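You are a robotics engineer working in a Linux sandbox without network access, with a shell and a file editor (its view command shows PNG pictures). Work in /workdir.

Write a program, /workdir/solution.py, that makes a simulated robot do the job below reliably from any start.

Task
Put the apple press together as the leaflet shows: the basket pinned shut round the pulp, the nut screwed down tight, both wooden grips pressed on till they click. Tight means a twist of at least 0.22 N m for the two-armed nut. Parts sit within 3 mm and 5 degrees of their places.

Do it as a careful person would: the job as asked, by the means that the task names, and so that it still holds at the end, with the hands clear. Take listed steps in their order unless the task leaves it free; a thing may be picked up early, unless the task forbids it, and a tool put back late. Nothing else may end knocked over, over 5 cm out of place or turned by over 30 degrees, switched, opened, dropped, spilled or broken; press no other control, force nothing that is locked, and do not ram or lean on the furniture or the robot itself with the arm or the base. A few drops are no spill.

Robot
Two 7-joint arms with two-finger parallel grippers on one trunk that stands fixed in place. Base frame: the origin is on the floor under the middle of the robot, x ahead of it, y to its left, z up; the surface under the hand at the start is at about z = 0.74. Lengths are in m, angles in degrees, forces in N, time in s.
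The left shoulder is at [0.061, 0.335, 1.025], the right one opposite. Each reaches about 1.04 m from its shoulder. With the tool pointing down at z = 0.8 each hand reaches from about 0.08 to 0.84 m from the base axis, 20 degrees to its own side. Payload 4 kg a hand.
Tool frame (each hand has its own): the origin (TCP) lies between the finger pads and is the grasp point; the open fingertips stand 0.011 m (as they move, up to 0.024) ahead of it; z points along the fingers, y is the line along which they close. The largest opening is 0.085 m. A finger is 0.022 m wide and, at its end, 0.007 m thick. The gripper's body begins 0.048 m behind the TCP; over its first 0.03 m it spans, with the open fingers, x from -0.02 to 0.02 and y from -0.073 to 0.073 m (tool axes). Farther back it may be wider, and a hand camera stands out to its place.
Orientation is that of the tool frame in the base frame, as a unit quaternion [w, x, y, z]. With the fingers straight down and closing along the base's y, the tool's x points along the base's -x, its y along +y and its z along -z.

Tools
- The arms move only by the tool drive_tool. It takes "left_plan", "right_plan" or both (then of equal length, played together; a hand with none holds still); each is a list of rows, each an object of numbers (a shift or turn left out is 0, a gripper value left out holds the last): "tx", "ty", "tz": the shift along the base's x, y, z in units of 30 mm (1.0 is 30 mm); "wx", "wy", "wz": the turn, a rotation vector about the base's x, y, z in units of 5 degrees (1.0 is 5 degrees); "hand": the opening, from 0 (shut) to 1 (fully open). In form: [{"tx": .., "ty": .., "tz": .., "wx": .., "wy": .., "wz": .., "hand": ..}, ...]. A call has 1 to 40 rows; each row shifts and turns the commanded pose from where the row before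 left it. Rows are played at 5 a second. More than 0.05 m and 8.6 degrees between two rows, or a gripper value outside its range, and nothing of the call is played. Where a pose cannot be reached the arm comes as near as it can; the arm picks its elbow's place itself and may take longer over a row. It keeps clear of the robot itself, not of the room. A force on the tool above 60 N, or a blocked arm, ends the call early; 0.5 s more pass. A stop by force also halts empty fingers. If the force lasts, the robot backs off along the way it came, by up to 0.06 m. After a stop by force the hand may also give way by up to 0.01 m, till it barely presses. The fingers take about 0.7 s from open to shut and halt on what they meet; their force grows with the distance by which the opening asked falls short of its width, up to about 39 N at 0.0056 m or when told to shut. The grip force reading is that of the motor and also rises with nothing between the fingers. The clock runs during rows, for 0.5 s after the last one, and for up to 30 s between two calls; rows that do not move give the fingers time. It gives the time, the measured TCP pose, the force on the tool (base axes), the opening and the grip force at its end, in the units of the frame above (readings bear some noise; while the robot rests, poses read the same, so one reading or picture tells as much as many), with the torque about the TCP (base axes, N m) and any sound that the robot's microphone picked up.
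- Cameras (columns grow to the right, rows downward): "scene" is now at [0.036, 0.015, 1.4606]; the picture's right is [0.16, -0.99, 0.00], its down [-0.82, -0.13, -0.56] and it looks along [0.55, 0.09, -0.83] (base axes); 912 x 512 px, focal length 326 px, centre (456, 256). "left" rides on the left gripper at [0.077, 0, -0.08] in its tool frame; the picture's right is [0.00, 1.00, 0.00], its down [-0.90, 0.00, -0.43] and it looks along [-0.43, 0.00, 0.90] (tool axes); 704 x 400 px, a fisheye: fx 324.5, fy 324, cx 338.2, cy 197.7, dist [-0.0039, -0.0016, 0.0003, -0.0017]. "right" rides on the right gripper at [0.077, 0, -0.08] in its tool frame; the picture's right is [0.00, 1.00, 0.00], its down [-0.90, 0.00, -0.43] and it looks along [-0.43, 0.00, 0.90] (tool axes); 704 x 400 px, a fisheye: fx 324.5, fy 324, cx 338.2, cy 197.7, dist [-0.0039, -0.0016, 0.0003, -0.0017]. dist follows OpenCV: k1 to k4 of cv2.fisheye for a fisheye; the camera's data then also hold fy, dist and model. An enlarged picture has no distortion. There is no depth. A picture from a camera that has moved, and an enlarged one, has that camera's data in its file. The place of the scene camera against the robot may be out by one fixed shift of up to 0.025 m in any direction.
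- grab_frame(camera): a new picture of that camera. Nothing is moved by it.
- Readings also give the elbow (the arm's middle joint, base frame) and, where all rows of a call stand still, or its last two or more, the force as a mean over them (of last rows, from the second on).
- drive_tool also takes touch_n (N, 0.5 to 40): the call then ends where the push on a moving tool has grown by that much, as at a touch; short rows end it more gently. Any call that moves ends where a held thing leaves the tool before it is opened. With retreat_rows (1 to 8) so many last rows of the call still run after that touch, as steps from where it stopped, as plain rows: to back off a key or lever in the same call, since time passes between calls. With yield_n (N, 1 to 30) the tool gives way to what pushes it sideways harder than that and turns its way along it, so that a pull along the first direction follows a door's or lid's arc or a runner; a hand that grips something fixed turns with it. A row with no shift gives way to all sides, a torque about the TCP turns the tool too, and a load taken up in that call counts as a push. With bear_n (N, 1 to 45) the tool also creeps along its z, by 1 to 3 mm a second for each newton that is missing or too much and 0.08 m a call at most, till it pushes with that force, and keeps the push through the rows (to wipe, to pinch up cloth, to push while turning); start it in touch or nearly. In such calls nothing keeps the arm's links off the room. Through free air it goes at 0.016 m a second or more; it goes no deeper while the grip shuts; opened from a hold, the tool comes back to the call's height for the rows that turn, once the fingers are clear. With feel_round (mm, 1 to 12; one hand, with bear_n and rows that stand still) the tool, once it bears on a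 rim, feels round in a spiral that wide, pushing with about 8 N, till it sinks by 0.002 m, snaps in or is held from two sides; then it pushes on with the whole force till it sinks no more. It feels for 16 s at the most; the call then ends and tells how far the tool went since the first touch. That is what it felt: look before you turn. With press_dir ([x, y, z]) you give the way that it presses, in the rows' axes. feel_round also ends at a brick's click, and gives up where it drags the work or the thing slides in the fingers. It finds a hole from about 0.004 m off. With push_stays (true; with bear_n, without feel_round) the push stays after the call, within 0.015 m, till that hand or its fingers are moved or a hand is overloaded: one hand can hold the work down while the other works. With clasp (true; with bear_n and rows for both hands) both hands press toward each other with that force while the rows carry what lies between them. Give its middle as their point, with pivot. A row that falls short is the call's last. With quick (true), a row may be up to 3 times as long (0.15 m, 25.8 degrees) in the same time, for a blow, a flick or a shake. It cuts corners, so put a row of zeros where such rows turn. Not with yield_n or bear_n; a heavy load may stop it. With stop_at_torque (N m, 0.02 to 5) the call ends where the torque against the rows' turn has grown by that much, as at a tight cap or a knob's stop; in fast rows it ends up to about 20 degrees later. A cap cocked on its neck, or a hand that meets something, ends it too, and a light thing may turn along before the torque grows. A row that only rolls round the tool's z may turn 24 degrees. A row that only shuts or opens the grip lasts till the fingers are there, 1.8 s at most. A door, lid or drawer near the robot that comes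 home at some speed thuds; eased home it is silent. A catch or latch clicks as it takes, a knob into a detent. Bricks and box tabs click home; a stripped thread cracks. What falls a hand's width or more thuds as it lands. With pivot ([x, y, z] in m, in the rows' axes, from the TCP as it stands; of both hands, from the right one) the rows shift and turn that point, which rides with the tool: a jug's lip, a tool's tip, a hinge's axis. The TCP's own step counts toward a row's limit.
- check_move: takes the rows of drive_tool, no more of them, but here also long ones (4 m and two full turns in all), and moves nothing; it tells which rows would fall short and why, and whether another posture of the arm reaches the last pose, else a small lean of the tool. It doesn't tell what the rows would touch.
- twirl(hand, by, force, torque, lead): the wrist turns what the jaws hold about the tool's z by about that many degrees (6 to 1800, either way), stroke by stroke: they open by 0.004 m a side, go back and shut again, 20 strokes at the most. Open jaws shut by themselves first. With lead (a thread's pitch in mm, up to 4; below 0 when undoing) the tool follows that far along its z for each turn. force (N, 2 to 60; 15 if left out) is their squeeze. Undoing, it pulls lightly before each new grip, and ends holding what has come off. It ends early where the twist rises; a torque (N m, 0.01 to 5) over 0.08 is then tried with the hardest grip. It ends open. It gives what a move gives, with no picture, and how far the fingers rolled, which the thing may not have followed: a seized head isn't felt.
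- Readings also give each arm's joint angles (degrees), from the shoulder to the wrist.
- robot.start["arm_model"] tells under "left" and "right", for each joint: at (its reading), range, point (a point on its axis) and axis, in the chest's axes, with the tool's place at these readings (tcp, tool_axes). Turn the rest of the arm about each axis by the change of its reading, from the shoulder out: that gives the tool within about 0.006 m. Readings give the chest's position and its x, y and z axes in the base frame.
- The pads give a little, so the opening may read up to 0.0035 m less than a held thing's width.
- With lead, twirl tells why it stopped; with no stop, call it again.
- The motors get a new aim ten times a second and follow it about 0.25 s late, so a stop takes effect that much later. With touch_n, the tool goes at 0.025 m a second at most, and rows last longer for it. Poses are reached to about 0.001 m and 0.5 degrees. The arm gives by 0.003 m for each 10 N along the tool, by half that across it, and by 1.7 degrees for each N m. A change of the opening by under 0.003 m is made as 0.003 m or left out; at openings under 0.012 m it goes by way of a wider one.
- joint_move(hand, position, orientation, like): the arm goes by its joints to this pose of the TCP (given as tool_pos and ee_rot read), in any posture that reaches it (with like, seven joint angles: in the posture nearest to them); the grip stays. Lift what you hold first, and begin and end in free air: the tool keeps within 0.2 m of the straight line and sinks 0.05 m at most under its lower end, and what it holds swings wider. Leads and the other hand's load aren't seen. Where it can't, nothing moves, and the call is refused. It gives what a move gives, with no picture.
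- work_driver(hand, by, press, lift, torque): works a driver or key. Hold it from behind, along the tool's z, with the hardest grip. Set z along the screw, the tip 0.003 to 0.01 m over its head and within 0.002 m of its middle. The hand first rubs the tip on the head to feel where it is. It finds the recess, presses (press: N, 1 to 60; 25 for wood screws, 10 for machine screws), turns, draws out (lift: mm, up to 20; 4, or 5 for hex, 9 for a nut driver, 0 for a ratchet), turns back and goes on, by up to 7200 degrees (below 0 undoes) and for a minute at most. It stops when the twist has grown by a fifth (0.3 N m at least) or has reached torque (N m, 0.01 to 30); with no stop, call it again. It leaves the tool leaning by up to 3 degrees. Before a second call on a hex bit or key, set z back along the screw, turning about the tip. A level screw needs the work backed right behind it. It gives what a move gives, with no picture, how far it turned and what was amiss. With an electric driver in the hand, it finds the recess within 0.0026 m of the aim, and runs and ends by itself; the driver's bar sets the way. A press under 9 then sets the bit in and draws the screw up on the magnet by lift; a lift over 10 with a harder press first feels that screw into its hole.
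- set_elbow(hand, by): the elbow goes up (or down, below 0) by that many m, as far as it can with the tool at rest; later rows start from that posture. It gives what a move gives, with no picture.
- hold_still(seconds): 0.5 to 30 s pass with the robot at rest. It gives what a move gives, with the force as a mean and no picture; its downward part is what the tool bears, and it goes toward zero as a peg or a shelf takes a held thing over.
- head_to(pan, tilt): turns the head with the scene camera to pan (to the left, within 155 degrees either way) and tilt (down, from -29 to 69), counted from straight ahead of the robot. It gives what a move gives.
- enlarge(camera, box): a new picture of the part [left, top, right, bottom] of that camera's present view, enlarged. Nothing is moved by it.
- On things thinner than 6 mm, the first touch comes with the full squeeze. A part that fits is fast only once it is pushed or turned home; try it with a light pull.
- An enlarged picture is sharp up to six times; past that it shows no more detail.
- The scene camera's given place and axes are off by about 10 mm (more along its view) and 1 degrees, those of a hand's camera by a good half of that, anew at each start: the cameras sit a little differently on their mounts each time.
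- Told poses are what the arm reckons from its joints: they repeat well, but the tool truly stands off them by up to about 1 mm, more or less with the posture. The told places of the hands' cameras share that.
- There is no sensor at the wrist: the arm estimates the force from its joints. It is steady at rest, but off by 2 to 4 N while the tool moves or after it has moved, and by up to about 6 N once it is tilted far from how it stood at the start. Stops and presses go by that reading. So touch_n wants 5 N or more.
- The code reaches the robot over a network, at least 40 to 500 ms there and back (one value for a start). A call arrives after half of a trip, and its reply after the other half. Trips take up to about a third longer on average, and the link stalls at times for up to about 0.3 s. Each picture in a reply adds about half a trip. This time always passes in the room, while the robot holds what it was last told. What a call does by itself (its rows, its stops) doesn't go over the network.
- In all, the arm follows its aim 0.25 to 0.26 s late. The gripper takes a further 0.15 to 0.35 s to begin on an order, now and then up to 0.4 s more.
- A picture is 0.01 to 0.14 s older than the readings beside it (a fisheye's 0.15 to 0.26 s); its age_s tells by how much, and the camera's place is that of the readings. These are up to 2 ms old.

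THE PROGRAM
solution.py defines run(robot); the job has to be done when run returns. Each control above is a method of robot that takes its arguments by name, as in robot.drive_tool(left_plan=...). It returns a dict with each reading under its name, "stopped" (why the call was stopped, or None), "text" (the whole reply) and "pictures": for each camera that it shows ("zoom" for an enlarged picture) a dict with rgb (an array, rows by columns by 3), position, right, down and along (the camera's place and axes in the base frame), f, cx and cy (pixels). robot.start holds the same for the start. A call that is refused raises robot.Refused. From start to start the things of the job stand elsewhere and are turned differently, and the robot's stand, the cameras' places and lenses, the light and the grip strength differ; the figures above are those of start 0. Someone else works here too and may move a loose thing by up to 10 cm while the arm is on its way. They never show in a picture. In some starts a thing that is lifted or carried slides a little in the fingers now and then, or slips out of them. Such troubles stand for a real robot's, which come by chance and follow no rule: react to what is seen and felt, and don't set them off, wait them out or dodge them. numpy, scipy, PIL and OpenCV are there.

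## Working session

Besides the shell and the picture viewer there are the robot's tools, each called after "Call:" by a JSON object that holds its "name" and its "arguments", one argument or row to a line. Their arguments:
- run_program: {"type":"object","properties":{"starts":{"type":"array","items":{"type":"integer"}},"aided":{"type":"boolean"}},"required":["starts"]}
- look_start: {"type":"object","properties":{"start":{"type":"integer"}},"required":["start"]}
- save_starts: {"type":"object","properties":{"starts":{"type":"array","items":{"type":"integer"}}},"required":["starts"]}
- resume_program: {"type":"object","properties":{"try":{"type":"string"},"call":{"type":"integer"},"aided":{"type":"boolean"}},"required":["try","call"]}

Start 0 reads:
time_s: 0.0
left_tool_pos: [0.4297, 0.163, 1.1251]
left_ee_rot: [0.0, 0.0, 1.0, 0.0]
left_ft_force: [0.0, 0.0, 0.0]
left_moment: [0.0, 0.0, 0.0]
left_grip_width: 0.0852
left_grasp_force: 0.0
left_joint angles: [8.3, 13.9, -21.4, 77.0, 5.0, 90.1, 150.9]
left_elbow: [0.158, 0.3219, 1.4339]
right_tool_pos: [0.4709, -0.2715, 1.0829]
right_ee_rot: [0.001, -0.001, 1.0, 0.0]
right_ft_force: [0.0, 0.0, 0.0]
right_moment: [0.0, 0.0, 0.0]
right_grip_width: 0.0852
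right_grasp_force: 0.1
right_joint angles: [-38.0, 34.7, -82.7, 81.8, 34.5, 92.5, 138.8]
right_elbow: [0.238, -0.4828, 1.3741]
chest position: [-0.0001, 0.0, 1.0249]
chest axes: [[1.0, 0.0004, 0.0], [-0.0004, 1.0, 0.0], [0.0, 0.0, 1.0]]
head pan, tilt: [9.2, 56.2]
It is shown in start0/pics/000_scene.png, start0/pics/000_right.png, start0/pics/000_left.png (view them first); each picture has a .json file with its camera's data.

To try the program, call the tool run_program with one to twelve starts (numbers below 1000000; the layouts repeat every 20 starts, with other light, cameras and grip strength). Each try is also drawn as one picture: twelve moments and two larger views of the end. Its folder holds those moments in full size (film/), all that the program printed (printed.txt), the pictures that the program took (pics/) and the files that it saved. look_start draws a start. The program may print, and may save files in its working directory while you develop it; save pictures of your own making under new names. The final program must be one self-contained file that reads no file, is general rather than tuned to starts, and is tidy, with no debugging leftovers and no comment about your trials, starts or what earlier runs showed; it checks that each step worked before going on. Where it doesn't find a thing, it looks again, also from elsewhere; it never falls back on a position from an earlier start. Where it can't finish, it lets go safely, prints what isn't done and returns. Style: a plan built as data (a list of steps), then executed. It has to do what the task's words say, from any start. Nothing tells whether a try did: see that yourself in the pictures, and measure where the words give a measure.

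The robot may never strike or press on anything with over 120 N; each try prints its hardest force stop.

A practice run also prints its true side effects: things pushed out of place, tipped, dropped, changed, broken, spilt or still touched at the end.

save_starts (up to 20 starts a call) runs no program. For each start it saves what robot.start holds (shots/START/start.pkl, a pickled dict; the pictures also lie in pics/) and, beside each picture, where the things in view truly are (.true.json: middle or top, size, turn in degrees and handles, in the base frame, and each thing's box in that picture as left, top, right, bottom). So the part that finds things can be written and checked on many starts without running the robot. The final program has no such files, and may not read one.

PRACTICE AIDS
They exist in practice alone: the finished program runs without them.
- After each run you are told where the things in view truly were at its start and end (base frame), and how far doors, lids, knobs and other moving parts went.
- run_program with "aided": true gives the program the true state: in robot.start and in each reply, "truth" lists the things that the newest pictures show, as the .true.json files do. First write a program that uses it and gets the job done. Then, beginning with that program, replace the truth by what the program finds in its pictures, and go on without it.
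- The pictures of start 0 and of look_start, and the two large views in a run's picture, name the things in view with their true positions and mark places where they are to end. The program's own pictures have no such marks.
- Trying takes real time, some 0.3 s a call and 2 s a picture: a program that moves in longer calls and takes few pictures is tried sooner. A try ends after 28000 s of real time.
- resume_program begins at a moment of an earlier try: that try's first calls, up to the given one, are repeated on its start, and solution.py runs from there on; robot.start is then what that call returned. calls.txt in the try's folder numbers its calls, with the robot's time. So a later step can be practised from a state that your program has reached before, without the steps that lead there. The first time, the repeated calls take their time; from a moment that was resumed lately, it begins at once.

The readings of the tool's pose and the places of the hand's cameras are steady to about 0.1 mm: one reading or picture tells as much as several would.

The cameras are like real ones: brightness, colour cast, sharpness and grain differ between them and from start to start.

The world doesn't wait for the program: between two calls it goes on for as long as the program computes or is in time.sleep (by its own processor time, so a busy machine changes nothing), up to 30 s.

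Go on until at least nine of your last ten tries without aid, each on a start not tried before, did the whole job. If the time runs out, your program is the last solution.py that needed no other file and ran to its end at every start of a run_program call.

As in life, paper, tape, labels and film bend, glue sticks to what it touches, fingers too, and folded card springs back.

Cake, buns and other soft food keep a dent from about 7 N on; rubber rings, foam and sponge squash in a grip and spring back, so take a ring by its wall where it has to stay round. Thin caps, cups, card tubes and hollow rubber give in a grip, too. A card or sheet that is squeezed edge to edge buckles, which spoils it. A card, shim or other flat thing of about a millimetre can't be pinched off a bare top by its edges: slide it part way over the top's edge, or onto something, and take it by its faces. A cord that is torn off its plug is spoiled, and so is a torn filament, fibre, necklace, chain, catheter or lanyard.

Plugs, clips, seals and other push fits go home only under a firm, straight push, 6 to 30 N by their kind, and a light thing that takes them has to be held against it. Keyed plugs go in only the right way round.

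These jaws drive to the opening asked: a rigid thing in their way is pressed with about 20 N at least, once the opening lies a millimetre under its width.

```bash
cd /workdir; ls -laR . | head -50; cat start0/pics/*.json; nproc; free -g
```

```text
.:
total 16
drwxr-xr-x  4 agent agent 4096 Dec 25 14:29 .
drwxr-xr-x 22 root  root  4096 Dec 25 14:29 ..
drwxr-xr-x  2 agent agent 4096 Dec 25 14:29 pics
drwxr-xr-x  3 agent agent 4096 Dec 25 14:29 start0

./pics:
total 8
drwxr-xr-x 2 agent agent 4096 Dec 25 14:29 .
drwxr-xr-x 4 agent agent 4096 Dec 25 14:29 ..

./start0:
total 12
drwxr-xr-x 3 agent agent 4096 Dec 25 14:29 .
drwxr-xr-x 4 agent agent 4096 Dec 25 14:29 ..
drwxr-xr-x 2 agent agent 4096 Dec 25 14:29 pics

./start0/pics:
total 1516
drwxr-xr-x 2 agent agent   4096 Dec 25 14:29 .
drwxr-xr-x 3 agent agent   4096 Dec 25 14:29 ..
-rw-r--r-- 1 agent agent    272 Jan  1  1970 000_left.json
-rw-r--r-- 1 agent agent 392660 Jan  1  1970 000_left.png
-rw-r--r-- 1 agent agent    275 Jan  1  1970 000_right.json
-rw-r--r-- 1 agent agent 401823 Jan  1  1970 000_right.png
-rw-r--r-- 1 agent agent    196 Jan  1  1970 000_scene.json
-rw-r--r-- 1 agent agent 732057 Jan  1  1970 000_scene.png
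{"position": [0.3524, 0.1623, 1.2051], "right": [-0.0007, 1.0, 0.0003], "down": [0.9021, 0.0005, 0.4315], "along": [0.4315, 0.0006, -0.9021], "f": 324.5, "cx": 338.2, "cy": 197.7, "fy": 324.0, "dist": [-0.0039, -0.0016, 0.0003, -0.0017], "model": "fisheye", "age_s": 0.22}{"position": [0.3931, -0.2721, 1.1624], "right": [-0.0019, 1.0, -0.0001], "down": [0.9011, 0.0018, 0.4335], "along": [0.4335, 0.0008, -0.9011], "f": 324.5, "cx": 338.2, "cy": 197.7, "fy": 324.0, "dist": [-0.0039, -0.0016, 0.0003, -0.0017], "model": "fisheye", "age_s": 0.212}{"position": [0.036, 0.015, 1.4606], "right": [0.1603, -0.9871, 0.0], "down": [-0.8201, -0.1332, -0.5565], "along": [0.5494, 0.0892, -0.8308], "f": 326.1, "cx": 456.0, "cy": 256.0, "age_s": 0.029}2
               total        used        free      shared  buff/cache   available
Mem:               3           0           3           0           0           3
Swap:              0           0           0
```

View /workdir/start0/pics/000_scene.png

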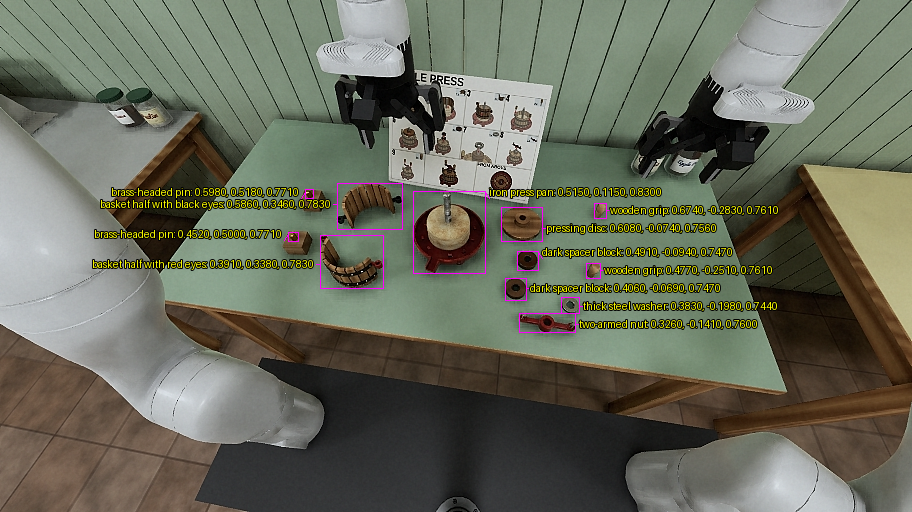

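View /workdir/start0/pics/000_right.png

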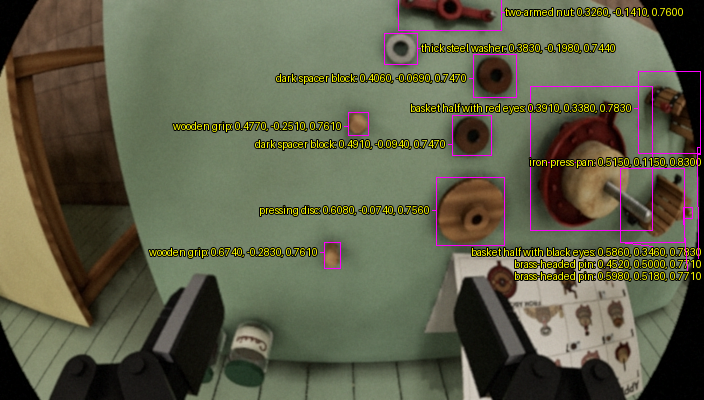

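View /workdir/start0/pics/000_left.png

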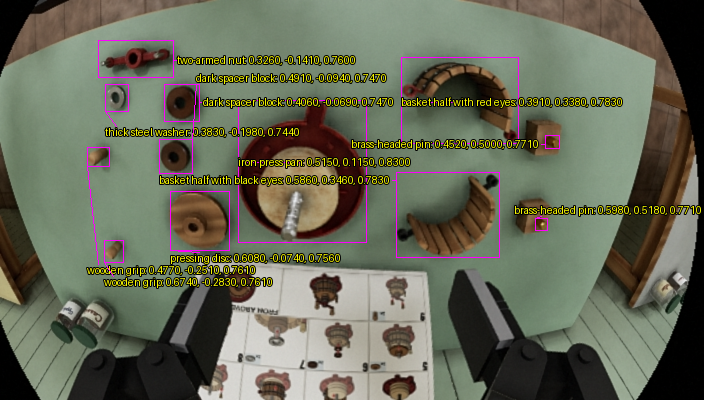

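Call:
{"name": "save_starts", "arguments": {
  "starts": [0,1,2,3,4,5,6,7,8,9,10,11,12,13,14,15,16,17,18,19]
}}

```text
shots/0: start.pkl, pics/000_scene.true.json, pics/000_right.true.json, pics/000_left.true.json
shots/1: start.pkl, pics/000_scene.true.json, pics/000_right.true.json, pics/000_left.true.json
shots/2: start.pkl, pics/000_scene.true.json, pics/000_right.true.json, pics/000_left.true.json
shots/3: start.pkl, pics/000_scene.true.json, pics/000_right.true.json, pics/000_left.true.json
shots/4: start.pkl, pics/000_scene.true.json, pics/000_right.true.json, pics/000_left.true.json
shots/5: start.pkl, pics/000_scene.true.json, pics/000_right.true.json, pics/000_left.true.json
shots/6: start.pkl, pics/000_scene.true.json, pics/000_right.true.json, pics/000_left.true.json
shots/7: start.pkl, pics/000_scene.true.json, pics/000_right.true.json, pics/000_left.true.json
shots/8: start.pkl, pics/000_scene.true.json, pics/000_right.true.json, pics/000_left.true.json
shots/9: start.pkl, pics/000_scene.true.json, pics/000_right.true.json, pics/000_left.true.json
shots/10: start.pkl, pics/000_scene.true.json, pics/000_right.true.json, pics/000_left.true.json
shots/11: start.pkl, pics/000_scene.true.json, pics/000_right.true.json, pics/000_left.true.json
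shots/12: start.pkl, pics/000_scene.true.json, pics/000_right.true.json, pics/000_left.true.json
shots/13: start.pkl, pics/000_scene.true.json, pics/000_right.true.json, pics/000_left.true.json
shots/14: start.pkl, pics/000_scene.true.json, pics/000_right.true.json, pics/000_left.true.json
shots/15: start.pkl, pics/000_scene.true.json, pics/000_right.true.json, pics/000_left.true.json
shots/16: start.pkl, pics/000_scene.true.json, pics/000_right.true.json, pics/000_left.true.json
shots/17: start.pkl, pics/000_scene.true.json, pics/000_right.true.json, pics/000_left.true.json
shots/18: start.pkl, pics/000_scene.true.json, pics/000_right.true.json, pics/000_left.true.json
shots/19: start.pkl, pics/000_scene.true.json, pics/000_right.true.json, pics/000_left.true.json
```

```bash
cd /workdir; ls -R shots | head -40; cat shots/0/pics/*scene*.true.json; python3 -c "
import sys,numpy,scipy,cv2,PIL;print(sys.version,numpy.__version__,scipy.__version__,cv2.__version__,PIL.__version__)"; pip list 2>/dev/null
```

```text
shots:
0
1
10
11
12
13
14
15
16
17
18
19
2
3
4
5
6
7
8
9

shots/0:
pics
start.pkl

shots/0/pics:
000_left.json
000_left.png
000_left.true.json
000_right.json
000_right.png
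000_right.true.json
000_scene.json
000_scene.png
000_scene.true.json

shots/1:
pics
start.pkl
{"time_s": 0.0, "things": [{"name": "iron press pan", "centre": [0.515, 0.115, 0.83], "size": [0.18, 0.209, 0.181], "yaw": -103.0, "tilt": 0, "foot_top_z": [0.74, 0.921], "box": [413, 191, 485, 273]}, {"name": "basket half with black eyes", "centre": [0.586, 0.346, 0.783], "size": [0.176, 0.072, 0.085], "yaw": -56.0, "tilt": 0, "foot_top_z": [0.74, 0.825], "box": [337, 183, 402, 229]}, {"name": "basket half with red eyes", "centre": [0.391, 0.338, 0.783], "size": [0.176, 0.072, 0.085], "yaw": 71.0, "tilt": 0, "foot_top_z": [0.74, 0.825], "box": [320, 235, 383, 288]}, {"name": "pressing disc", "centre": [0.608, -0.074, 0.756], "size": [0.108, 0.105, 0.032], "yaw": -81.0, "tilt": 0, "foot_top_z": [0.74, 0.772], "box": [501, 207, 542, 241]}, {"name": "thick steel washer", "centre": [0.383, -0.198, 0.744], "size": [0.038, 0.036, 0.008], "yaw": -112.0, "tilt": 0, "foot_top_z": [0.74, 0.748], "box": [561, 297, 579, 313]}, {"name": "brass-headed pin", "centre": [0.452, 0.5, 0.771], "size": [0.015, 0.015, 0.054], "yaw": -84.0, "tilt": 0, "foot_top_z": [0.744, 0.798], "box": [288, 232, 298, 241]}, {"name": "dark spacer block", "centre": [0.406, -0.069, 0.747], "size": [0.05, 0.05, 0.015], "yaw": -63.0, "tilt": 0, "foot_top_z": [0.74, 0.755], "box": [505, 278, 526, 300]}, {"name": "brass-headed pin", "centre": [0.598, 0.518, 0.771], "size": [0.015, 0.015, 0.054], "yaw": -84.0, "tilt": 0, "foot_top_z": [0.744, 0.798], "box": [305, 189, 313, 198]}, {"name": "dark spacer block", "centre": [0.491, -0.094, 0.747], "size": [0.05, 0.05, 0.015], "yaw": -72.0, "tilt": 0, "foot_top_z": [0.74, 0.755], "box": [517, 251, 538, 270]}, {"name": "two-armed nut", "centre": [0.326, -0.141, 0.76], "size": [0.122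, 0.03, 0.04], "yaw": -93.0, "tilt": 0, "foot_top_z": [0.74, 0.78], "box": [519, 313, 575, 332]}, {"name": "wooden grip", "centre": [0.477, -0.251, 0.761], "size": [0.024, 0.024, 0.042], "yaw": -78.0, "tilt": 0, "foot_top_z": [0.74, 0.782], "box": [586, 263, 600, 278]}, {"name": "wooden grip", "centre": [0.674, -0.283, 0.761], "size": [0.024, 0.024, 0.042], "yaw": -125.0, "tilt": 0, "foot_top_z": [0.74, 0.782], "box": [594, 203, 606, 218]}]}3.13.15 (main, Aug  5 2026, 12:25:43) [GCC 15.3.0] 2.3.5 1.16.1 4.12.0 12.3.0
```

```bash
cd /workdir; cat > /tmp/a.py <<'E'
import pickle, json, numpy as np, cv2
np.set_printoptions(precision=4,suppress=True,linewidth=200)
s=pickle.load(open('shots/0/start.pkl','rb'))
for k,v in s.items():
    if k=='pictures':
        for c,p in v.items(): print(c,{a:(b if a!='rgb' else b.shape) for a,b in p.items()})
    else: print(k,repr(v))
for i in range(20):
    s=pickle.load(open(f'shots/{i}/start.pkl','rb'))
    T={}
    th=json.load(open(f'shots/{i}/pics/000_scene.true.json'))['things']
    print(i,s['left_tool_pos'],s['right_tool_pos'],s['head pan, tilt'], len(th))
    print('   ',' | '.join(f"{t['name'][:6]}{t['name'][17:19] if 'bask' in t['name'] else ''} {t['centre'][0]:.2f},{t['centre'][1]:.2f},{t['foot_top_z'][0]:.3f} {t['yaw']:.0f}" for t in th))
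ims=[cv2.imread(f'shots/{i}/pics/000_scene.png')[60:400,180:740] for i in range(20)]
for k in range(2):
  g=np.vstack([np.hstack(ims[k*9+r*3:k*9+r*3+3]) for r in range(3)])
  cv2.imwrite(f'/tmp/g{k}.png',g)
E
python3 /tmp/a.py
```

```text
stopped None
text 'time_s: 0.0\nleft_tool_pos: [0.4297, 0.163, 1.1251]\nleft_ee_rot: [0.0, 0.0, 1.0, 0.0]\nleft_ft_force: [0.0, 0.0, 0.0]\nleft_moment: [0.0, 0.0, 0.0]\nleft_grip_width: 0.0852\nleft_grasp_force: 0.0\nleft_joint angles: [8.3, 13.9, -21.4, 77.0, 5.0, 90.1, 150.9]\nleft_elbow: [0.158, 0.3219, 1.4339]\nright_tool_pos: [0.4709, -0.2715, 1.0829]\nright_ee_rot: [0.001, -0.001, 1.0, 0.0]\nright_ft_force: [0.0, 0.0, 0.0]\nright_moment: [0.0, 0.0, 0.0]\nright_grip_width: 0.0852\nright_grasp_force: 0.1\nright_joint angles: [-38.0, 34.7, -82.7, 81.8, 34.5, 92.5, 138.8]\nright_elbow: [0.238, -0.4828, 1.3741]\nchest position: [-0.0001, 0.0, 1.0249]\nchest axes: [[1.0, 0.0004, 0.0], [-0.0004, 1.0, 0.0], [0.0, 0.0, 1.0]]\nhead pan, tilt: [9.2, 56.2]'
time_s 0.0
left_tool_pos [0.4297, 0.163, 1.1251]
left_ee_rot [0.0, 0.0, 1.0, 0.0]
left_ft_force [0.0, 0.0, 0.0]
left_moment [0.0, 0.0, 0.0]
left_grip_width 0.0852
left_grasp_force 0.0
left_joint angles [8.3, 13.9, -21.4, 77.0, 5.0, 90.1, 150.9]
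left_elbow [0.158, 0.3219, 1.4339]
right_tool_pos [0.4709, -0.2715, 1.0829]
right_ee_rot [0.001, -0.001, 1.0, 0.0]
right_ft_force [0.0, 0.0, 0.0]
right_moment [0.0, 0.0, 0.0]
right_grip_width 0.0852
right_grasp_force 0.1
right_joint angles [-38.0, 34.7, -82.7, 81.8, 34.5, 92.5, 138.8]
right_elbow [0.238, -0.4828, 1.3741]
chest position [-0.0001, 0.0, 1.0249]
chest axes [[1.0, 0.0004, 0.0], [-0.0004, 1.0, 0.0], [0.0, 0.0, 1.0]]
head pan, tilt [9.2, 56.2]
scene {'position': array([0.036 , 0.015 , 1.4606]), 'right': array([ 0.1603, -0.9871,  0.    ]), 'down': array([-0.8201, -0.1332, -0.5565]), 'along': array([ 0.5494,  0.0892, -0.8308]), 'f': 326.1, 'cx': 456.0, 'cy': 256.0, 'age_s': 0.029, 'rgb': (512, 912, 3)}
right {'position': array([ 0.3931, -0.2721,  1.1624]), 'right': array([-0.0019,  1.    , -0.0001]), 'down': array([0.9011, 0.0018, 0.4335]), 'along': array([ 0.4335,  0.0008, -0.9011]), 'f': 324.5, 'cx': 338.2, 'cy': 197.7, 'fy': 324.0, 'dist': array([-0.0039, -0.0016,  0.0003, -0.0017]), 'model': 'fisheye', 'age_s': 0.212, 'rgb': (400, 704, 3)}
left {'position': array([0.3524, 0.1623, 1.2051]), 'right': array([-0.0007,  1.    ,  0.0003]), 'down': array([0.9021, 0.0005, 0.4315]), 'along': array([ 0.4315,  0.0006, -0.9021]), 'f': 324.5, 'cx': 338.2, 'cy': 197.7, 'fy': 324.0, 'dist': array([-0.0039, -0.0016,  0.0003, -0.0017]), 'model': 'fisheye', 'age_s': 0.22, 'rgb': (400, 704, 3)}
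arm_model {'left': {'at': [8.3, 13.88, -21.39, 77.01, 5.04, 90.06, 150.86], 'range': [[-175.0, 175.0], [-126.0, 126.0], [-175.0, 175.0], [2.0, 145.0], [-175.0, 175.0], [-117.0, 117.0], [-175.0, 175.0]], 'point': [[0.06, 0.33, -0.1284], [0.0608, 0.3353, 0.0], [0.1116, 0.3343, 0.2042], [0.1585, 0.3215, 0.409], [0.3375, 0.2145, 0.4097], [0.43, 0.1628, 0.4098], [0.4298, 0.1628, 0.2423]], 'axis': [[0.0, 0.0, -1.0], [0.1444, 0.9895, 0.0], [0.2374, -0.0346, 0.9708], [0.4848, 0.8703, -0.0875], [0.8736, -0.4866, 0.0005], [0.4866, 0.8736, 0.0004], [-0.0002, 0.0006, -1.0]], 'slides': [False, False, False, False, False, False, False], 'tcp': [0.4298, 0.1629, 0.1003], 'tool_axes': [[-1.0, -0.0005, 0.0002], [-0.0005, 1.0, 0.0006], [-0.0002, 0.0006, -1.0]]}, 'right': {'at': [-38.04, 34.72, -82.7, 81.76, 34.5, 92.55, 138.79], 'range': [[-175.0, 175.0], [-126.0, 126.0], [-175.0, 175.0], [2.0, 145.0], [-175.0, 175.0], [-117.0, 117.0], [-175.0, 175.0]], 'point': [[0.06, -0.33, -0.1284], [0.0567, -0.3342, 0.0], [0.1471, -0.4131, 0.1729], [0.2379, -0.4831, 0.3494], [0.3907, -0.3419, 0.3627], [0.4701, -0.2719, 0.3676], [0.4704, -0.2717, 0.2001]], 'axis': [[0.0, 0.0, 1.0], [0.6162, 0.7876, 0.0], [-0.4486, 0.351, -0.822], [-0.5638, 0.6024, 0.5649], [-0.7506, -0.6592, -0.0462], [-0.6598, 0.7514, -0.0011], [-0.002, -0.0003, 1.0]], 'slides': [False, False, False, False, False, False, False], 'tcp': [0.4707, -0.2717, 0.0581], 'tool_axes': [[-1.0, -0.0013, -0.002], [-0.0013, 1.0, 0.0003], [0.002, 0.0003, -1.0]]}}
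0 [0.4297, 0.163, 1.1251] [0.4709, -0.2715, 1.0829] [9.2, 56.2] 12
    iron p 0.52,0.12,0.740 -103 | basketbl 0.59,0.35,0.740 -56 | basketre 0.39,0.34,0.740 71 | pressi 0.61,-0.07,0.740 -81 | thick  0.38,-0.20,0.740 -112 | brass- 0.45,0.50,0.744 -84 | dark s 0.41,-0.07,0.740 -63 | brass- 0.60,0.52,0.744 -84 | dark s 0.49,-0.09,0.740 -72 | two-ar 0.33,-0.14,0.740 -93 | wooden 0.48,-0.25,0.740 -78 | wooden 0.67,-0.28,0.740 -125
1 [0.4132, 0.2001, 1.1087] [0.481, -0.2523, 1.0785] [11.3, 57.5] 13
    iron p 0.43,0.09,0.740 -92 | basketbl 0.59,0.32,0.740 -106 | basketre 0.36,0.37,0.740 106 | pressi 0.59,-0.09,0.740 -90 | thick  0.41,-0.26,0.740 -121 | brass- 0.47,0.40,0.744 -105 | dark s 0.45,-0.06,0.740 -81 | brass- 0.45,0.51,0.744 -105 | dark s 0.40,-0.14,0.740 -78 | two-ar 0.31,-0.13,0.740 -82 | wooden 0.65,-0.19,0.740 -107 | wooden 0.48,-0.26,0.740 -65 | pin ho 0.47,0.40,0.740 -105
2 [0.4278, 0.17, 1.0685] [0.5015, -0.2095, 1.0561] [13.7, 57.4] 13
    iron p 0.42,0.10,0.740 -65 | basketbl 0.55,0.34,0.740 -84 | basketre 0.44,0.33,0.740 87 | pressi 0.55,-0.10,0.740 -87 | thick  0.40,-0.26,0.740 -102 | brass- 0.46,0.51,0.744 -96 | dark s 0.45,-0.07,0.740 -90 | brass- 0.68,0.40,0.744 -99 | dark s 0.45,-0.17,0.740 -97 | two-ar 0.37,-0.12,0.740 -110 | wooden 0.62,-0.23,0.740 -78 | wooden 0.67,-0.28,0.740 -53 | leafle 0.74,0.12,0.740 -91
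3 [0.515, 0.1712, 1.0285] [0.4782, -0.2582, 1.0428] [22.9, 54.7] 15
    iron p 0.54,0.10,0.740 -106 | basketbl 0.52,0.34,0.740 -91 | basketre 0.35,0.27,0.740 87 | pressi 0.62,-0.10,0.740 -109 | thick  0.47,-0.24,0.740 -57 | brass- 0.41,0.48,0.744 -53 | dark s 0.49,-0.06,0.740 -72 | brass- 0.63,0.37,0.744 -85 | dark s 0.41,-0.11,0.740 -68 | two-ar 0.33,-0.13,0.740 -93 | wooden 0.54,-0.21,0.740 -107 | wooden 0.49,-0.17,0.740 -54 | pin ho 0.63,0.37,0.740 -85 | leafle 0.84,0.07,0.740 -94 | pin ho 0.41,0.48,0.740 -53
4 [0.4234, 0.1789, 1.0887] [0.4206, -0.1865, 1.1076] [2.9, 55.8] 13
    iron p 0.52,0.10,0.740 -109 | basketbl 0.66,0.33,0.740 -76 | basketre 0.47,0.35,0.740 98 | pressi 0.60,-0.11,0.740 -85 | thick  0.44,-0.24,0.740 -82 | brass- 0.35,0.44,0.744 -117 | dark s 0.33,-0.03,0.740 -86 | brass- 0.50,0.51,0.744 -120 | dark s 0.46,-0.16,0.740 -67 | two-ar 0.37,-0.16,0.740 -109 | wooden 0.53,-0.24,0.740 -101 | wooden 0.54,-0.31,0.740 -97 | pin ho 0.35,0.44,0.740 -117
5 [0.4318, 0.1573, 1.1031] [0.4695, -0.2743, 1.0266] [19.3, 58.8] 12
    iron p 0.51,0.09,0.740 -86 | basketbl 0.58,0.30,0.740 -101 | basketre 0.38,0.33,0.740 61 | pressi 0.54,-0.14,0.740 -90 | thick  0.42,-0.27,0.740 -86 | brass- 0.37,0.47,0.744 -77 | dark s 0.44,-0.06,0.740 -101 | brass- 0.55,0.50,0.744 -109 | dark s 0.40,-0.15,0.740 -76 | two-ar 0.30,-0.07,0.740 -99 | wooden 0.67,-0.20,0.740 -85 | wooden 0.48,-0.24,0.740 -122
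6 [0.4244, 0.1765, 1.0654] [0.4534, -0.2996, 1.0411] [6.0, 57.5] 15
    iron p 0.44,0.06,0.740 -88 | basketbl 0.57,0.30,0.740 -93 | basketre 0.34,0.28,0.740 85 | pressi 0.57,-0.13,0.740 -109 | thick  0.44,-0.22,0.740 -108 | brass- 0.48,0.43,0.744 -89 | dark s 0.44,-0.07,0.740 -97 | brass- 0.42,0.50,0.744 -104 | dark s 0.43,-0.15,0.740 -101 | two-ar 0.36,-0.17,0.740 -85 | wooden 0.59,-0.26,0.740 -118 | wooden 0.50,-0.30,0.740 -111 | pin ho 0.48,0.43,0.740 -89 | leafle 0.80,0.16,0.740 -92 | pin ho 0.42,0.50,0.740 -104
7 [0.4409, 0.1314, 1.0468] [0.4023, -0.223, 1.0886] [10.3, 55.9] 13
    iron p 0.51,0.10,0.740 -98 | basketbl 0.59,0.31,0.740 -96 | basketre 0.38,0.33,0.740 108 | pressi 0.61,-0.12,0.740 -102 | thick  0.41,-0.23,0.740 -82 | brass- 0.40,0.48,0.744 -104 | dark s 0.47,-0.04,0.740 -91 | brass- 0.57,0.53,0.744 -74 | dark s 0.46,-0.15,0.740 -86 | two-ar 0.34,-0.10,0.740 -87 | wooden 0.48,-0.28,0.740 -79 | wooden 0.63,-0.27,0.740 -128 | leafle 0.77,0.17,0.740 -84
8 [0.4374, 0.1432, 1.0766] [0.479, -0.2554, 1.0629] [7.1, 58.3] 13
    iron p 0.47,0.12,0.740 -91 | basketbl 0.59,0.35,0.740 -86 | basketre 0.37,0.32,0.740 95 | pressi 0.55,-0.09,0.740 -88 | thick  0.42,-0.21,0.740 -90 | brass- 0.47,0.53,0.744 -121 | dark s 0.41,-0.06,0.740 -74 | brass- 0.55,0.51,0.744 -111 | dark s 0.43,-0.15,0.740 -92 | two-ar 0.29,-0.13,0.740 -88 | wooden 0.48,-0.28,0.740 -105 | wooden 0.55,-0.21,0.740 -72 | leafle 0.77,-0.01,0.740 -106
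9 [0.5185, 0.1662, 1.0315] [0.4357, -0.1487, 1.0844] [20.2, 58.3] 13
    iron p 0.48,0.09,0.740 -83 | basketbl 0.60,0.35,0.740 -79 | basketre 0.40,0.34,0.740 51 | pressi 0.58,-0.12,0.740 -91 | thick  0.34,-0.21,0.740 -110 | brass- 0.37,0.52,0.744 -103 | dark s 0.39,-0.07,0.740 -85 | brass- 0.65,0.51,0.744 -74 | dark s 0.46,-0.16,0.740 -106 | two-ar 0.30,-0.02,0.740 -97 | wooden 0.55,-0.23,0.740 -122 | wooden 0.55,-0.29,0.740 -88 | leafle 0.77,0.09,0.740 -91
10 [0.4229, 0.181, 1.1225] [0.4647, -0.2833, 1.0356] [12.5, 58.6] 12
    iron p 0.42,0.08,0.740 -79 | basketbl 0.52,0.34,0.740 -76 | basketre 0.35,0.34,0.740 104 | pressi 0.57,-0.13,0.740 -85 | thick  0.44,-0.26,0.740 -96 | brass- 0.41,0.52,0.744 -100 | dark s 0.45,-0.07,0.740 -87 | brass- 0.58,0.51,0.744 -78 | dark s 0.46,-0.16,0.740 -96 | two-ar 0.36,-0.14,0.740 -127 | wooden 0.59,-0.24,0.740 -65 | wooden 0.56,-0.33,0.740 -118
11 [0.438, 0.14, 1.1168] [0.4259, -0.1734, 1.1215] [9.9, 56.7] 12
    iron p 0.44,0.12,0.740 -79 | basketbl 0.58,0.34,0.740 -103 | basketre 0.46,0.35,0.740 85 | pressi 0.57,-0.14,0.740 -99 | thick  0.45,-0.23,0.740 -90 | brass- 0.35,0.47,0.744 -115 | dark s 0.46,-0.05,0.740 -88 | brass- 0.64,0.49,0.744 -88 | dark s 0.46,-0.12,0.740 -84 | two-ar 0.36,-0.11,0.740 -90 | wooden 0.68,-0.18,0.740 -129 | wooden 0.59,-0.25,0.740 -94
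12 [0.4969, 0.2215, 1.0313] [0.431, -0.1603, 1.0573] [3.6, 57.3] 15
    iron p 0.45,0.10,0.740 -91 | basketbl 0.65,0.34,0.740 -64 | basketre 0.34,0.33,0.740 88 | pressi 0.55,-0.12,0.740 -98 | thick  0.38,-0.21,0.740 -56 | brass- 0.53,0.39,0.744 -84 | dark s 0.38,-0.04,0.740 -86 | brass- 0.67,0.49,0.744 -83 | dark s 0.44,-0.13,0.740 -85 | two-ar 0.30,-0.10,0.740 -76 | wooden 0.53,-0.24,0.740 -86 | wooden 0.55,-0.33,0.740 -53 | pin ho 0.53,0.39,0.740 -84 | leafle 0.74,-0.01,0.740 -86 | pin ho 0.67,0.49,0.740 -83
13 [0.423, 0.1807, 1.0839] [0.4949, -0.2229, 1.0392] [25.1, 57.0] 12
    iron p 0.53,0.09,0.740 -93 | basketbl 0.54,0.34,0.740 -113 | basketre 0.38,0.35,0.740 86 | pressi 0.56,-0.10,0.740 -84 | thick  0.40,-0.21,0.740 -88 | brass- 0.47,0.52,0.744 -118 | dark s 0.36,-0.02,0.740 -100 | brass- 0.66,0.50,0.744 -84 | dark s 0.40,-0.12,0.740 -95 | two-ar 0.33,-0.14,0.740 -92 | wooden 0.61,-0.23,0.740 -76 | wooden 0.65,-0.24,0.740 -101
14 [0.4271, 0.1702, 1.1204] [0.4781, -0.258, 1.0491] [9.0, 56.8] 13
    iron p 0.49,0.07,0.740 -95 | basketbl 0.61,0.35,0.740 -72 | basketre 0.36,0.35,0.740 90 | pressi 0.57,-0.14,0.740 -82 | thick  0.46,-0.28,0.740 -53 | brass- 0.46,0.38,0.744 -71 | dark s 0.44,-0.08,0.740 -98 | brass- 0.47,0.52,0.744 -76 | dark s 0.45,-0.17,0.740 -88 | two-ar 0.33,-0.11,0.740 -99 | wooden 0.53,-0.23,0.740 -110 | wooden 0.64,-0.31,0.740 -112 | pin ho 0.46,0.38,0.740 -71
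15 [0.4403, 0.1331, 1.1243] [0.4903, -0.2347, 1.0559] [7.3, 57.5] 12
    iron p 0.48,0.10,0.740 -117 | basketbl 0.55,0.34,0.740 -81 | basketre 0.34,0.35,0.740 89 | pressi 0.60,-0.11,0.740 -98 | thick  0.37,-0.14,0.740 -90 | brass- 0.36,0.52,0.744 -73 | dark s 0.45,-0.08,0.740 -83 | brass- 0.45,0.45,0.744 -104 | dark s 0.48,-0.19,0.740 -71 | two-ar 0.29,-0.03,0.740 -86 | wooden 0.48,-0.27,0.740 -121 | wooden 0.63,-0.27,0.740 -99
16 [0.4919, 0.2314, 1.0306] [0.4429, -0.1239, 1.0852] [6.3, 56.8] 15
    iron p 0.51,0.12,0.740 -92 | basketbl 0.54,0.33,0.740 -96 | basketre 0.40,0.34,0.740 76 | pressi 0.57,-0.13,0.740 -88 | thick  0.37,-0.20,0.740 -98 | brass- 0.46,0.51,0.744 -101 | dark s 0.41,-0.02,0.740 -119 | brass- 0.59,0.52,0.744 -128 | dark s 0.45,-0.20,0.740 -117 | two-ar 0.30,-0.02,0.740 -96 | wooden 0.59,-0.23,0.740 -114 | wooden 0.58,-0.29,0.740 -107 | pin ho 0.46,0.51,0.740 -101 | leafle 0.77,0.00,0.740 -89 | pin ho 0.59,0.52,0.740 -128
17 [0.4897, 0.2378, 1.0477] [0.4212, -0.1854, 1.0713] [8.9, 57.1] 15
    iron p 0.50,0.12,0.740 -93 | basketbl 0.51,0.35,0.740 -83 | basketre 0.40,0.35,0.740 91 | pressi 0.56,-0.11,0.740 -94 | thick  0.34,-0.23,0.740 -107 | brass- 0.42,0.52,0.744 -98 | dark s 0.42,-0.05,0.740 -89 | brass- 0.55,0.51,0.744 -67 | dark s 0.40,-0.18,0.740 -93 | two-ar 0.29,-0.02,0.740 -88 | wooden 0.53,-0.20,0.740 -90 | wooden 0.50,-0.28,0.740 -124 | leafle 0.78,0.20,0.740 -105 | pin ho 0.55,0.51,0.740 -67 | pin ho 0.42,0.52,0.740 -98
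18 [0.4913, 0.2305, 1.0241] [0.4732, -0.2685, 1.0747] [10.2, 56.2] 15
    iron p 0.49,0.10,0.740 -69 | basketbl 0.53,0.35,0.740 -91 | basketre 0.41,0.34,0.740 90 | pressi 0.57,-0.12,0.740 -92 | thick  0.50,-0.23,0.740 -98 | brass- 0.35,0.51,0.744 -93 | dark s 0.45,-0.07,0.740 -83 | brass- 0.67,0.40,0.744 -74 | dark s 0.40,-0.17,0.740 -99 | two-ar 0.32,-0.12,0.740 -95 | wooden 0.65,-0.24,0.740 -64 | wooden 0.42,-0.25,0.740 -78 | pin ho 0.67,0.40,0.740 -74 | leafle 0.79,0.07,0.740 -79 | pin ho 0.35,0.51,0.740 -93
19 [0.4443, 0.1198, 1.127] [0.4243, -0.1778, 1.0787] [10.7, 57.7] 13
    iron p 0.47,0.08,0.740 -85 | basketbl 0.52,0.33,0.740 -101 | basketre 0.39,0.34,0.740 83 | pressi 0.56,-0.10,0.740 -96 | thick  0.41,-0.27,0.740 -105 | brass- 0.45,0.49,0.744 -95 | dark s 0.38,-0.10,0.740 -105 | brass- 0.65,0.48,0.744 -106 | dark s 0.41,-0.17,0.740 -69 | two-ar 0.30,-0.12,0.740 -87 | wooden 0.66,-0.22,0.740 -62 | wooden 0.54,-0.21,0.740 -64 | leafle 0.76,0.22,0.740 -91
```

View /tmp/g0.png

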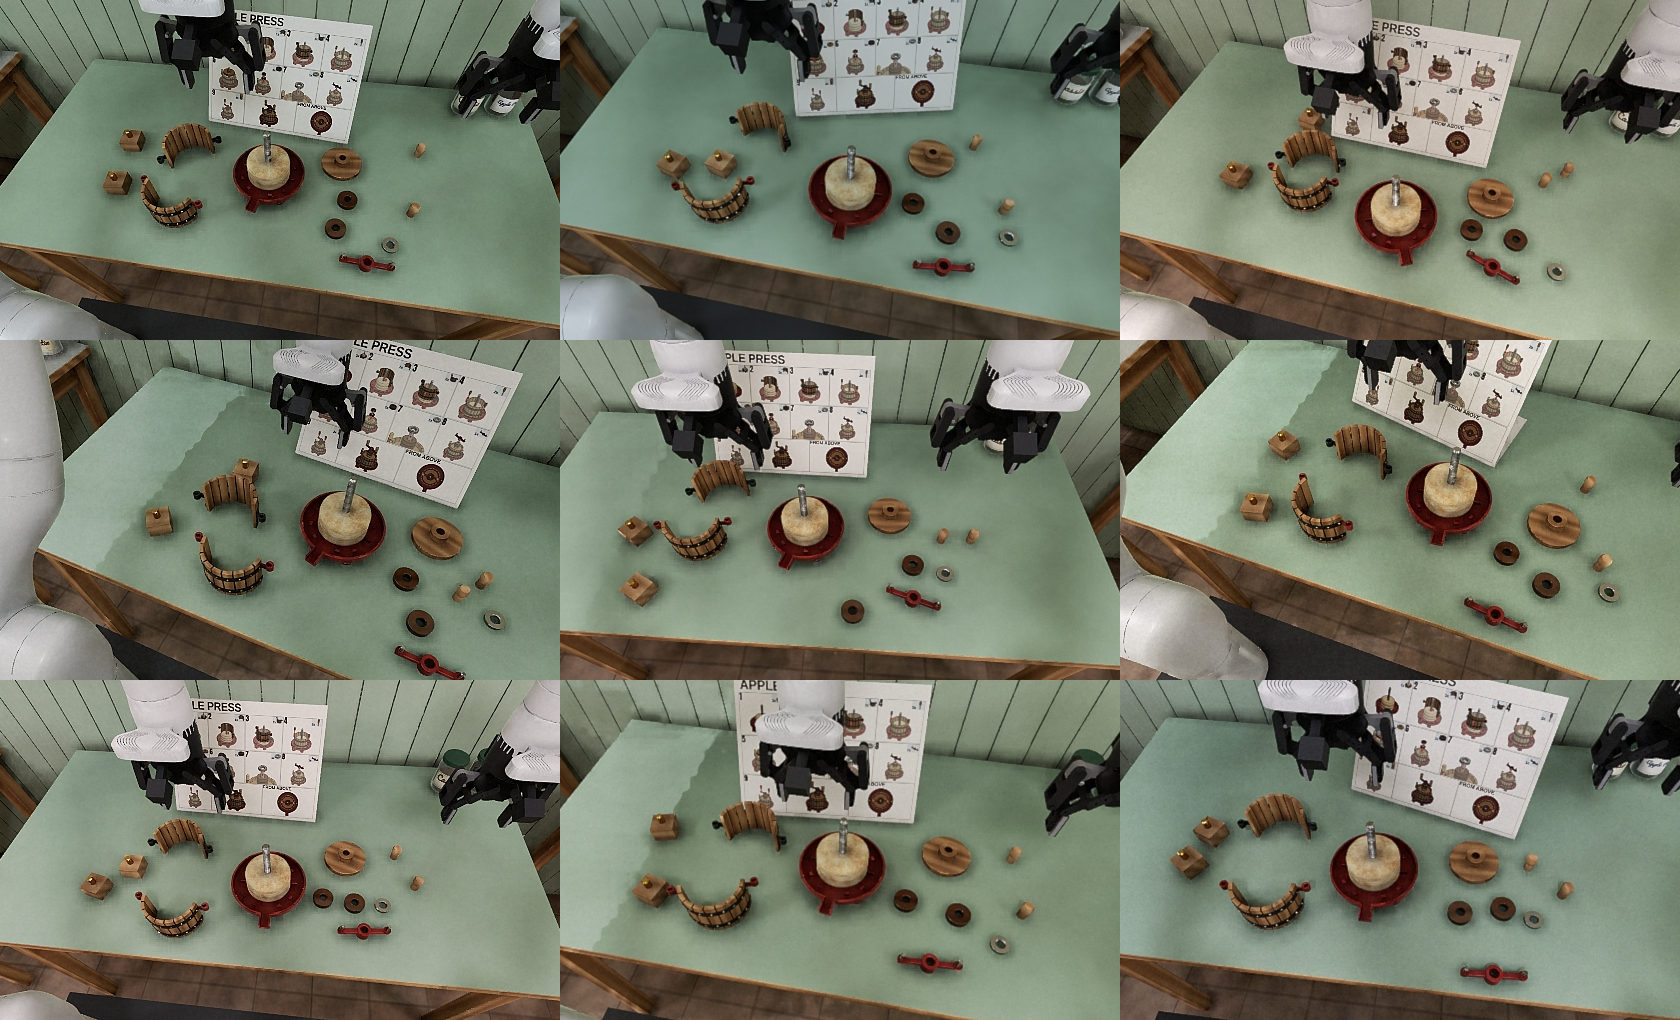

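```bash
cd /workdir; cat > solution.py <<'E'
import numpy as np, cv2
def save(n,p): cv2.imwrite(n+'.png', p['rgb'][:,:,::-1])
def run(robot):
    print([m for m in dir(robot) if not m.startswith('_')])
    print(robot.start.get('truth'))
    r=robot.drive_tool(left_plan=[{'ty':1.0}]*10)
    print(r['text']); print(r.keys()); print(r['pictures'].keys())
    r=robot.enlarge(camera='scene', box=[380,60,560,210])
    print(r['text']); print({k:v for k,v in r['pictures']['zoom'].items() if k!='rgb'}, r['pictures']['zoom']['rgb'].shape)
    for b in ([390,80,480,140],[465,85,555,145],[385,115,475,175],[460,120,550,180],[380,145,470,205],[455,150,545,210],
              [405,185,495,280],[330,175,410,235],[315,230,395,295],[275,180,330,260],[495,200,550,305],[510,290,590,340],[580,195,620,285]):
        r=robot.enlarge(camera='scene', box=b)
E
```

```text
(no output)
```

Call:
{"name": "run_program", "arguments": {
  "starts": [0],
  "aided": true
}}

```text
start 0: the program ran to its end; ended at 4 s after 15 calls; force stops 0; side effects: none; picture: runs/002_start0/film.png
truly, at the start (base frame, m): iron press pan middle [0.515, 0.115, 0.83], turned -103.0 degrees; basket half with black eyes middle [0.586, 0.346, 0.783], turned -56.0 degrees; basket half with red eyes middle [0.391, 0.338, 0.783], turned 71.0 degrees; pressing disc middle [0.608, -0.074, 0.756], turned -81.0 degrees; thick steel washer middle [0.383, -0.198, 0.744], turned -112.0 degrees; brass-headed pin middle [0.452, 0.5, 0.771], turned -84.0 degrees; dark spacer block middle [0.406, -0.069, 0.747], turned -63.0 degrees; brass-headed pin middle [0.598, 0.518, 0.771], turned -84.0 degrees; dark spacer block middle [0.491, -0.094, 0.747], turned -72.0 degrees; two-armed nut middle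 [0.326, -0.141, 0.76], turned -93.0 degrees; wooden grip middle [0.477, -0.251, 0.761], turned -78.0 degrees; wooden grip middle [0.674, -0.283, 0.761], turned -125.0 degrees
truly, at the end (base frame, m): iron press pan middle [0.515, 0.115, 0.83], turned -103.0 degrees; basket half with black eyes middle [0.586, 0.346, 0.783], turned -56.0 degrees; basket half with red eyes middle [0.391, 0.338, 0.783], turned 71.0 degrees; pressing disc middle [0.608, -0.074, 0.756], turned -81.0 degrees; thick steel washer middle [0.383, -0.198, 0.744], turned -112.0 degrees; brass-headed pin middle [0.452, 0.5, 0.771], turned -84.0 degrees; dark spacer block middle [0.406, -0.069, 0.747], turned -63.0 degrees; brass-headed pin middle [0.598, 0.518, 0.771], turned -84.0 degrees; dark spacer block middle [0.491, -0.094, 0.747], turned -72.0 degrees; two-armed nut middle [0.326, -0.141, 0.76], turned -93.0 degrees; wooden grip middle [0.477, -0.251, 0.761], turned -78.0 degrees; wooden grip middle [0.674, -0.283, 0.761], turned -125.0 degrees; pin holder middle [0.452, 0.5, 0.758], turned -84.0 degrees; pin holder middle [0.598, 0.518, 0.758], turned -84.0 degrees
5, 0.015, 0.054], 'yaw': -84.0, 'tilt': 0, 'foot_top_z': [0.744, 0.798]}, {'name': 'dark spacer block', 'centre': [0.406, -0.069, 0.747], 'size': [0.05, 0.05, 0.015], 'yaw': -63.0, 'tilt': 0, 'foot_top_z': [0.74, 0.755]}, {'name': 'brass-headed pin', 'centre': [0.598, 0.518, 0.771], 'size': [0.015, 0.015, 0.054], 'yaw': -84.0, 'tilt': 0, 'foot_top_z': [0.744, 0.798]}, {'name': 'dark spacer block', 'centre': [0.491, -0.094, 0.747], 'size': [0.05, 0.05, 0.015], 'yaw': -72.0, 'tilt': 0, 'foot_top_z': [0.74, 0.755]}, {'name': 'two-armed nut', 'centre': [0.326, -0.141, 0.76], 'size': [0.122, 0.03, 0.04], 'yaw': -93.0, 'tilt':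 0, 'foot_top_z': [0.74, 0.78]}, {'name': 'wooden grip', 'centre': [0.477, -0.251, 0.761], 'size': [0.024, 0.024, 0.042], 'yaw': -78.0, 'tilt': 0, 'foot_top_z': [0.74, 0.782]}, {'name': 'wooden grip', 'centre': [0.674, -0.283, 0.761], 'size': [0.024, 0.024, 0.042], 'yaw': -125.0, 'tilt': 0, 'foot_top_z': [0.74, 0.782]}]
time_s: 2.9
left_tool_pos: [0.43, 0.4634, 1.1253]
left_ee_rot: [0.001, 0.0, 1.0, -0.001]
left_ft_force: [0.1, -0.1, -0.7]
left_moment: [0.01, 0.02, 0.03]
left_grip_width: 0.0852
left_grasp_force: 0.0
left_joint angles: [-67.4, 25.4, -75.5, 78.3, 24.5, 94.4, 175.4]
left_elbow: [0.118, 0.495, 1.4079]
right_tool_pos: [0.4709, -0.2715, 1.0828]
right_ee_rot: [0.001, -0.001, 1.0, 0.0]
right_ft_force: [0.6, -0.5, -0.1]
right_moment: [0.18, 0.03, 0.05]
right_grip_width: 0.0852
right_grasp_force: 0.0
right_joint angles: [-38.0, 34.7, -82.7, 81.7, 34.5, 92.6, 138.8]
right_elbow: [0.238, -0.4828, 1.3741]
left joints allow a turn about the tool's z of: [30.0, -360.0]
chest position: [-0.0001, 0.0, 1.0249]
chest axes: [[1.0, 0.0, 0.0], [0.0, 1.0, 0.0], [0.0, 0.0, 1.0]]
head pan, tilt: [9.2, 56.2]
dict_keys(['stopped', 'text', 'time_s', 'left_tool_pos', 'left_ee_rot', 'left_ft_force', 'left_moment', 'left_grip_width', 'left_grasp_force', 'left_joint angles', 'left_elbow', 'right_tool_pos', 'right_ee_rot', 'right_ft_force', 'right_moment', 'right_grip_width', 'right_grasp_force', 'right_joint angles', 'right_elbow', "left joints allow a turn about the tool's z of", 'chest position', 'chest axes', 'head pan, tilt', 'truth', 'pictures'])
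dict_keys([])
3.41 times; it has an f, cx and cy of its own
{'position': array([0.036 , 0.015 , 1.4606]), 'right': array([ 0.16  , -0.9871,  0.    ]), 'down': array([-0.8201, -0.133 , -0.5565]), 'along': array([ 0.5494,  0.089 , -0.8308]), 'f': 1113.0, 'cx': 408.2, 'cy': 669.0, 'age_s': 0.019} (512, 912, 3)
```

```bash
cd /workdir; ls -R runs/002_start0; head -c 600 runs/002_start0/printed.txt; cat runs/002_start0/calls.txt
```

```text
runs/002_start0:
calls.txt
film
film.png
pics
printed.txt
solution.py

runs/002_start0/film:
00_0s.png
01_0s.png
02_0s.png
03_0s.png
04_0s.png
05_0s.png
06_4s.png
07_4s.png
08_4s.png
09_4s.png
10_4s.png
11_4s.png

runs/002_start0/pics:
000_left.json
000_left.png
000_right.json
000_right.png
000_scene.json
000_scene.png
002_zoom.json
002_zoom.png
003_zoom.json
003_zoom.png
004_zoom.json
004_zoom.png
005_zoom.json
005_zoom.png
006_zoom.json
006_zoom.png
007_zoom.json
007_zoom.png
008_zoom.json
008_zoom.png
009_zoom.json
009_zoom.png
010_zoom.json
010_zoom.png
011_zoom.json
011_zoom.png
012_zoom.json
012_zoom.png
013_zoom.json
013_zoom.png
014_zoom.json
014_zoom.png
015_zoom.json
015_zoom.png
['Refused', 'start']
[{'name': 'iron press pan', 'centre': [0.515, 0.115, 0.83], 'size': [0.18, 0.209, 0.181], 'yaw': -103.0, 'tilt': 0, 'foot_top_z': [0.74, 0.921]}, {'name': 'basket half with black eyes', 'centre': [0.586, 0.346, 0.783], 'size': [0.176, 0.072, 0.085], 'yaw': -56.0, 'tilt': 0, 'foot_top_z': [0.74, 0.825]}, {'name': 'basket half with red eyes', 'centre': [0.391, 0.338, 0.783], 'size': [0.176, 0.072, 0.085], 'yaw': 71.0, 'tilt': 0, 'foot_top_z': [0.74, 0.825]}, {'name': 'pressing disc', 'centre': [0.608, -0.074, 0.756], 'size': [0.108, 0.105, 0.032], 'yaw': -81.0, 'tilt': 0, 'f1 2.9 s drive_tool
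2 2.9 s enlarge
3 3.0 s enlarge
4 3.1 s enlarge
5 3.2 s enlarge
6 3.3 s enlarge
7 3.4 s enlarge
8 3.5 s enlarge
9 3.6 s enlarge
10 3.7 s enlarge
11 3.8 s enlarge
12 3.9 s enlarge
13 4.0 s enlarge
14 4.0 s enlarge
15 4.1 s enlarge
```

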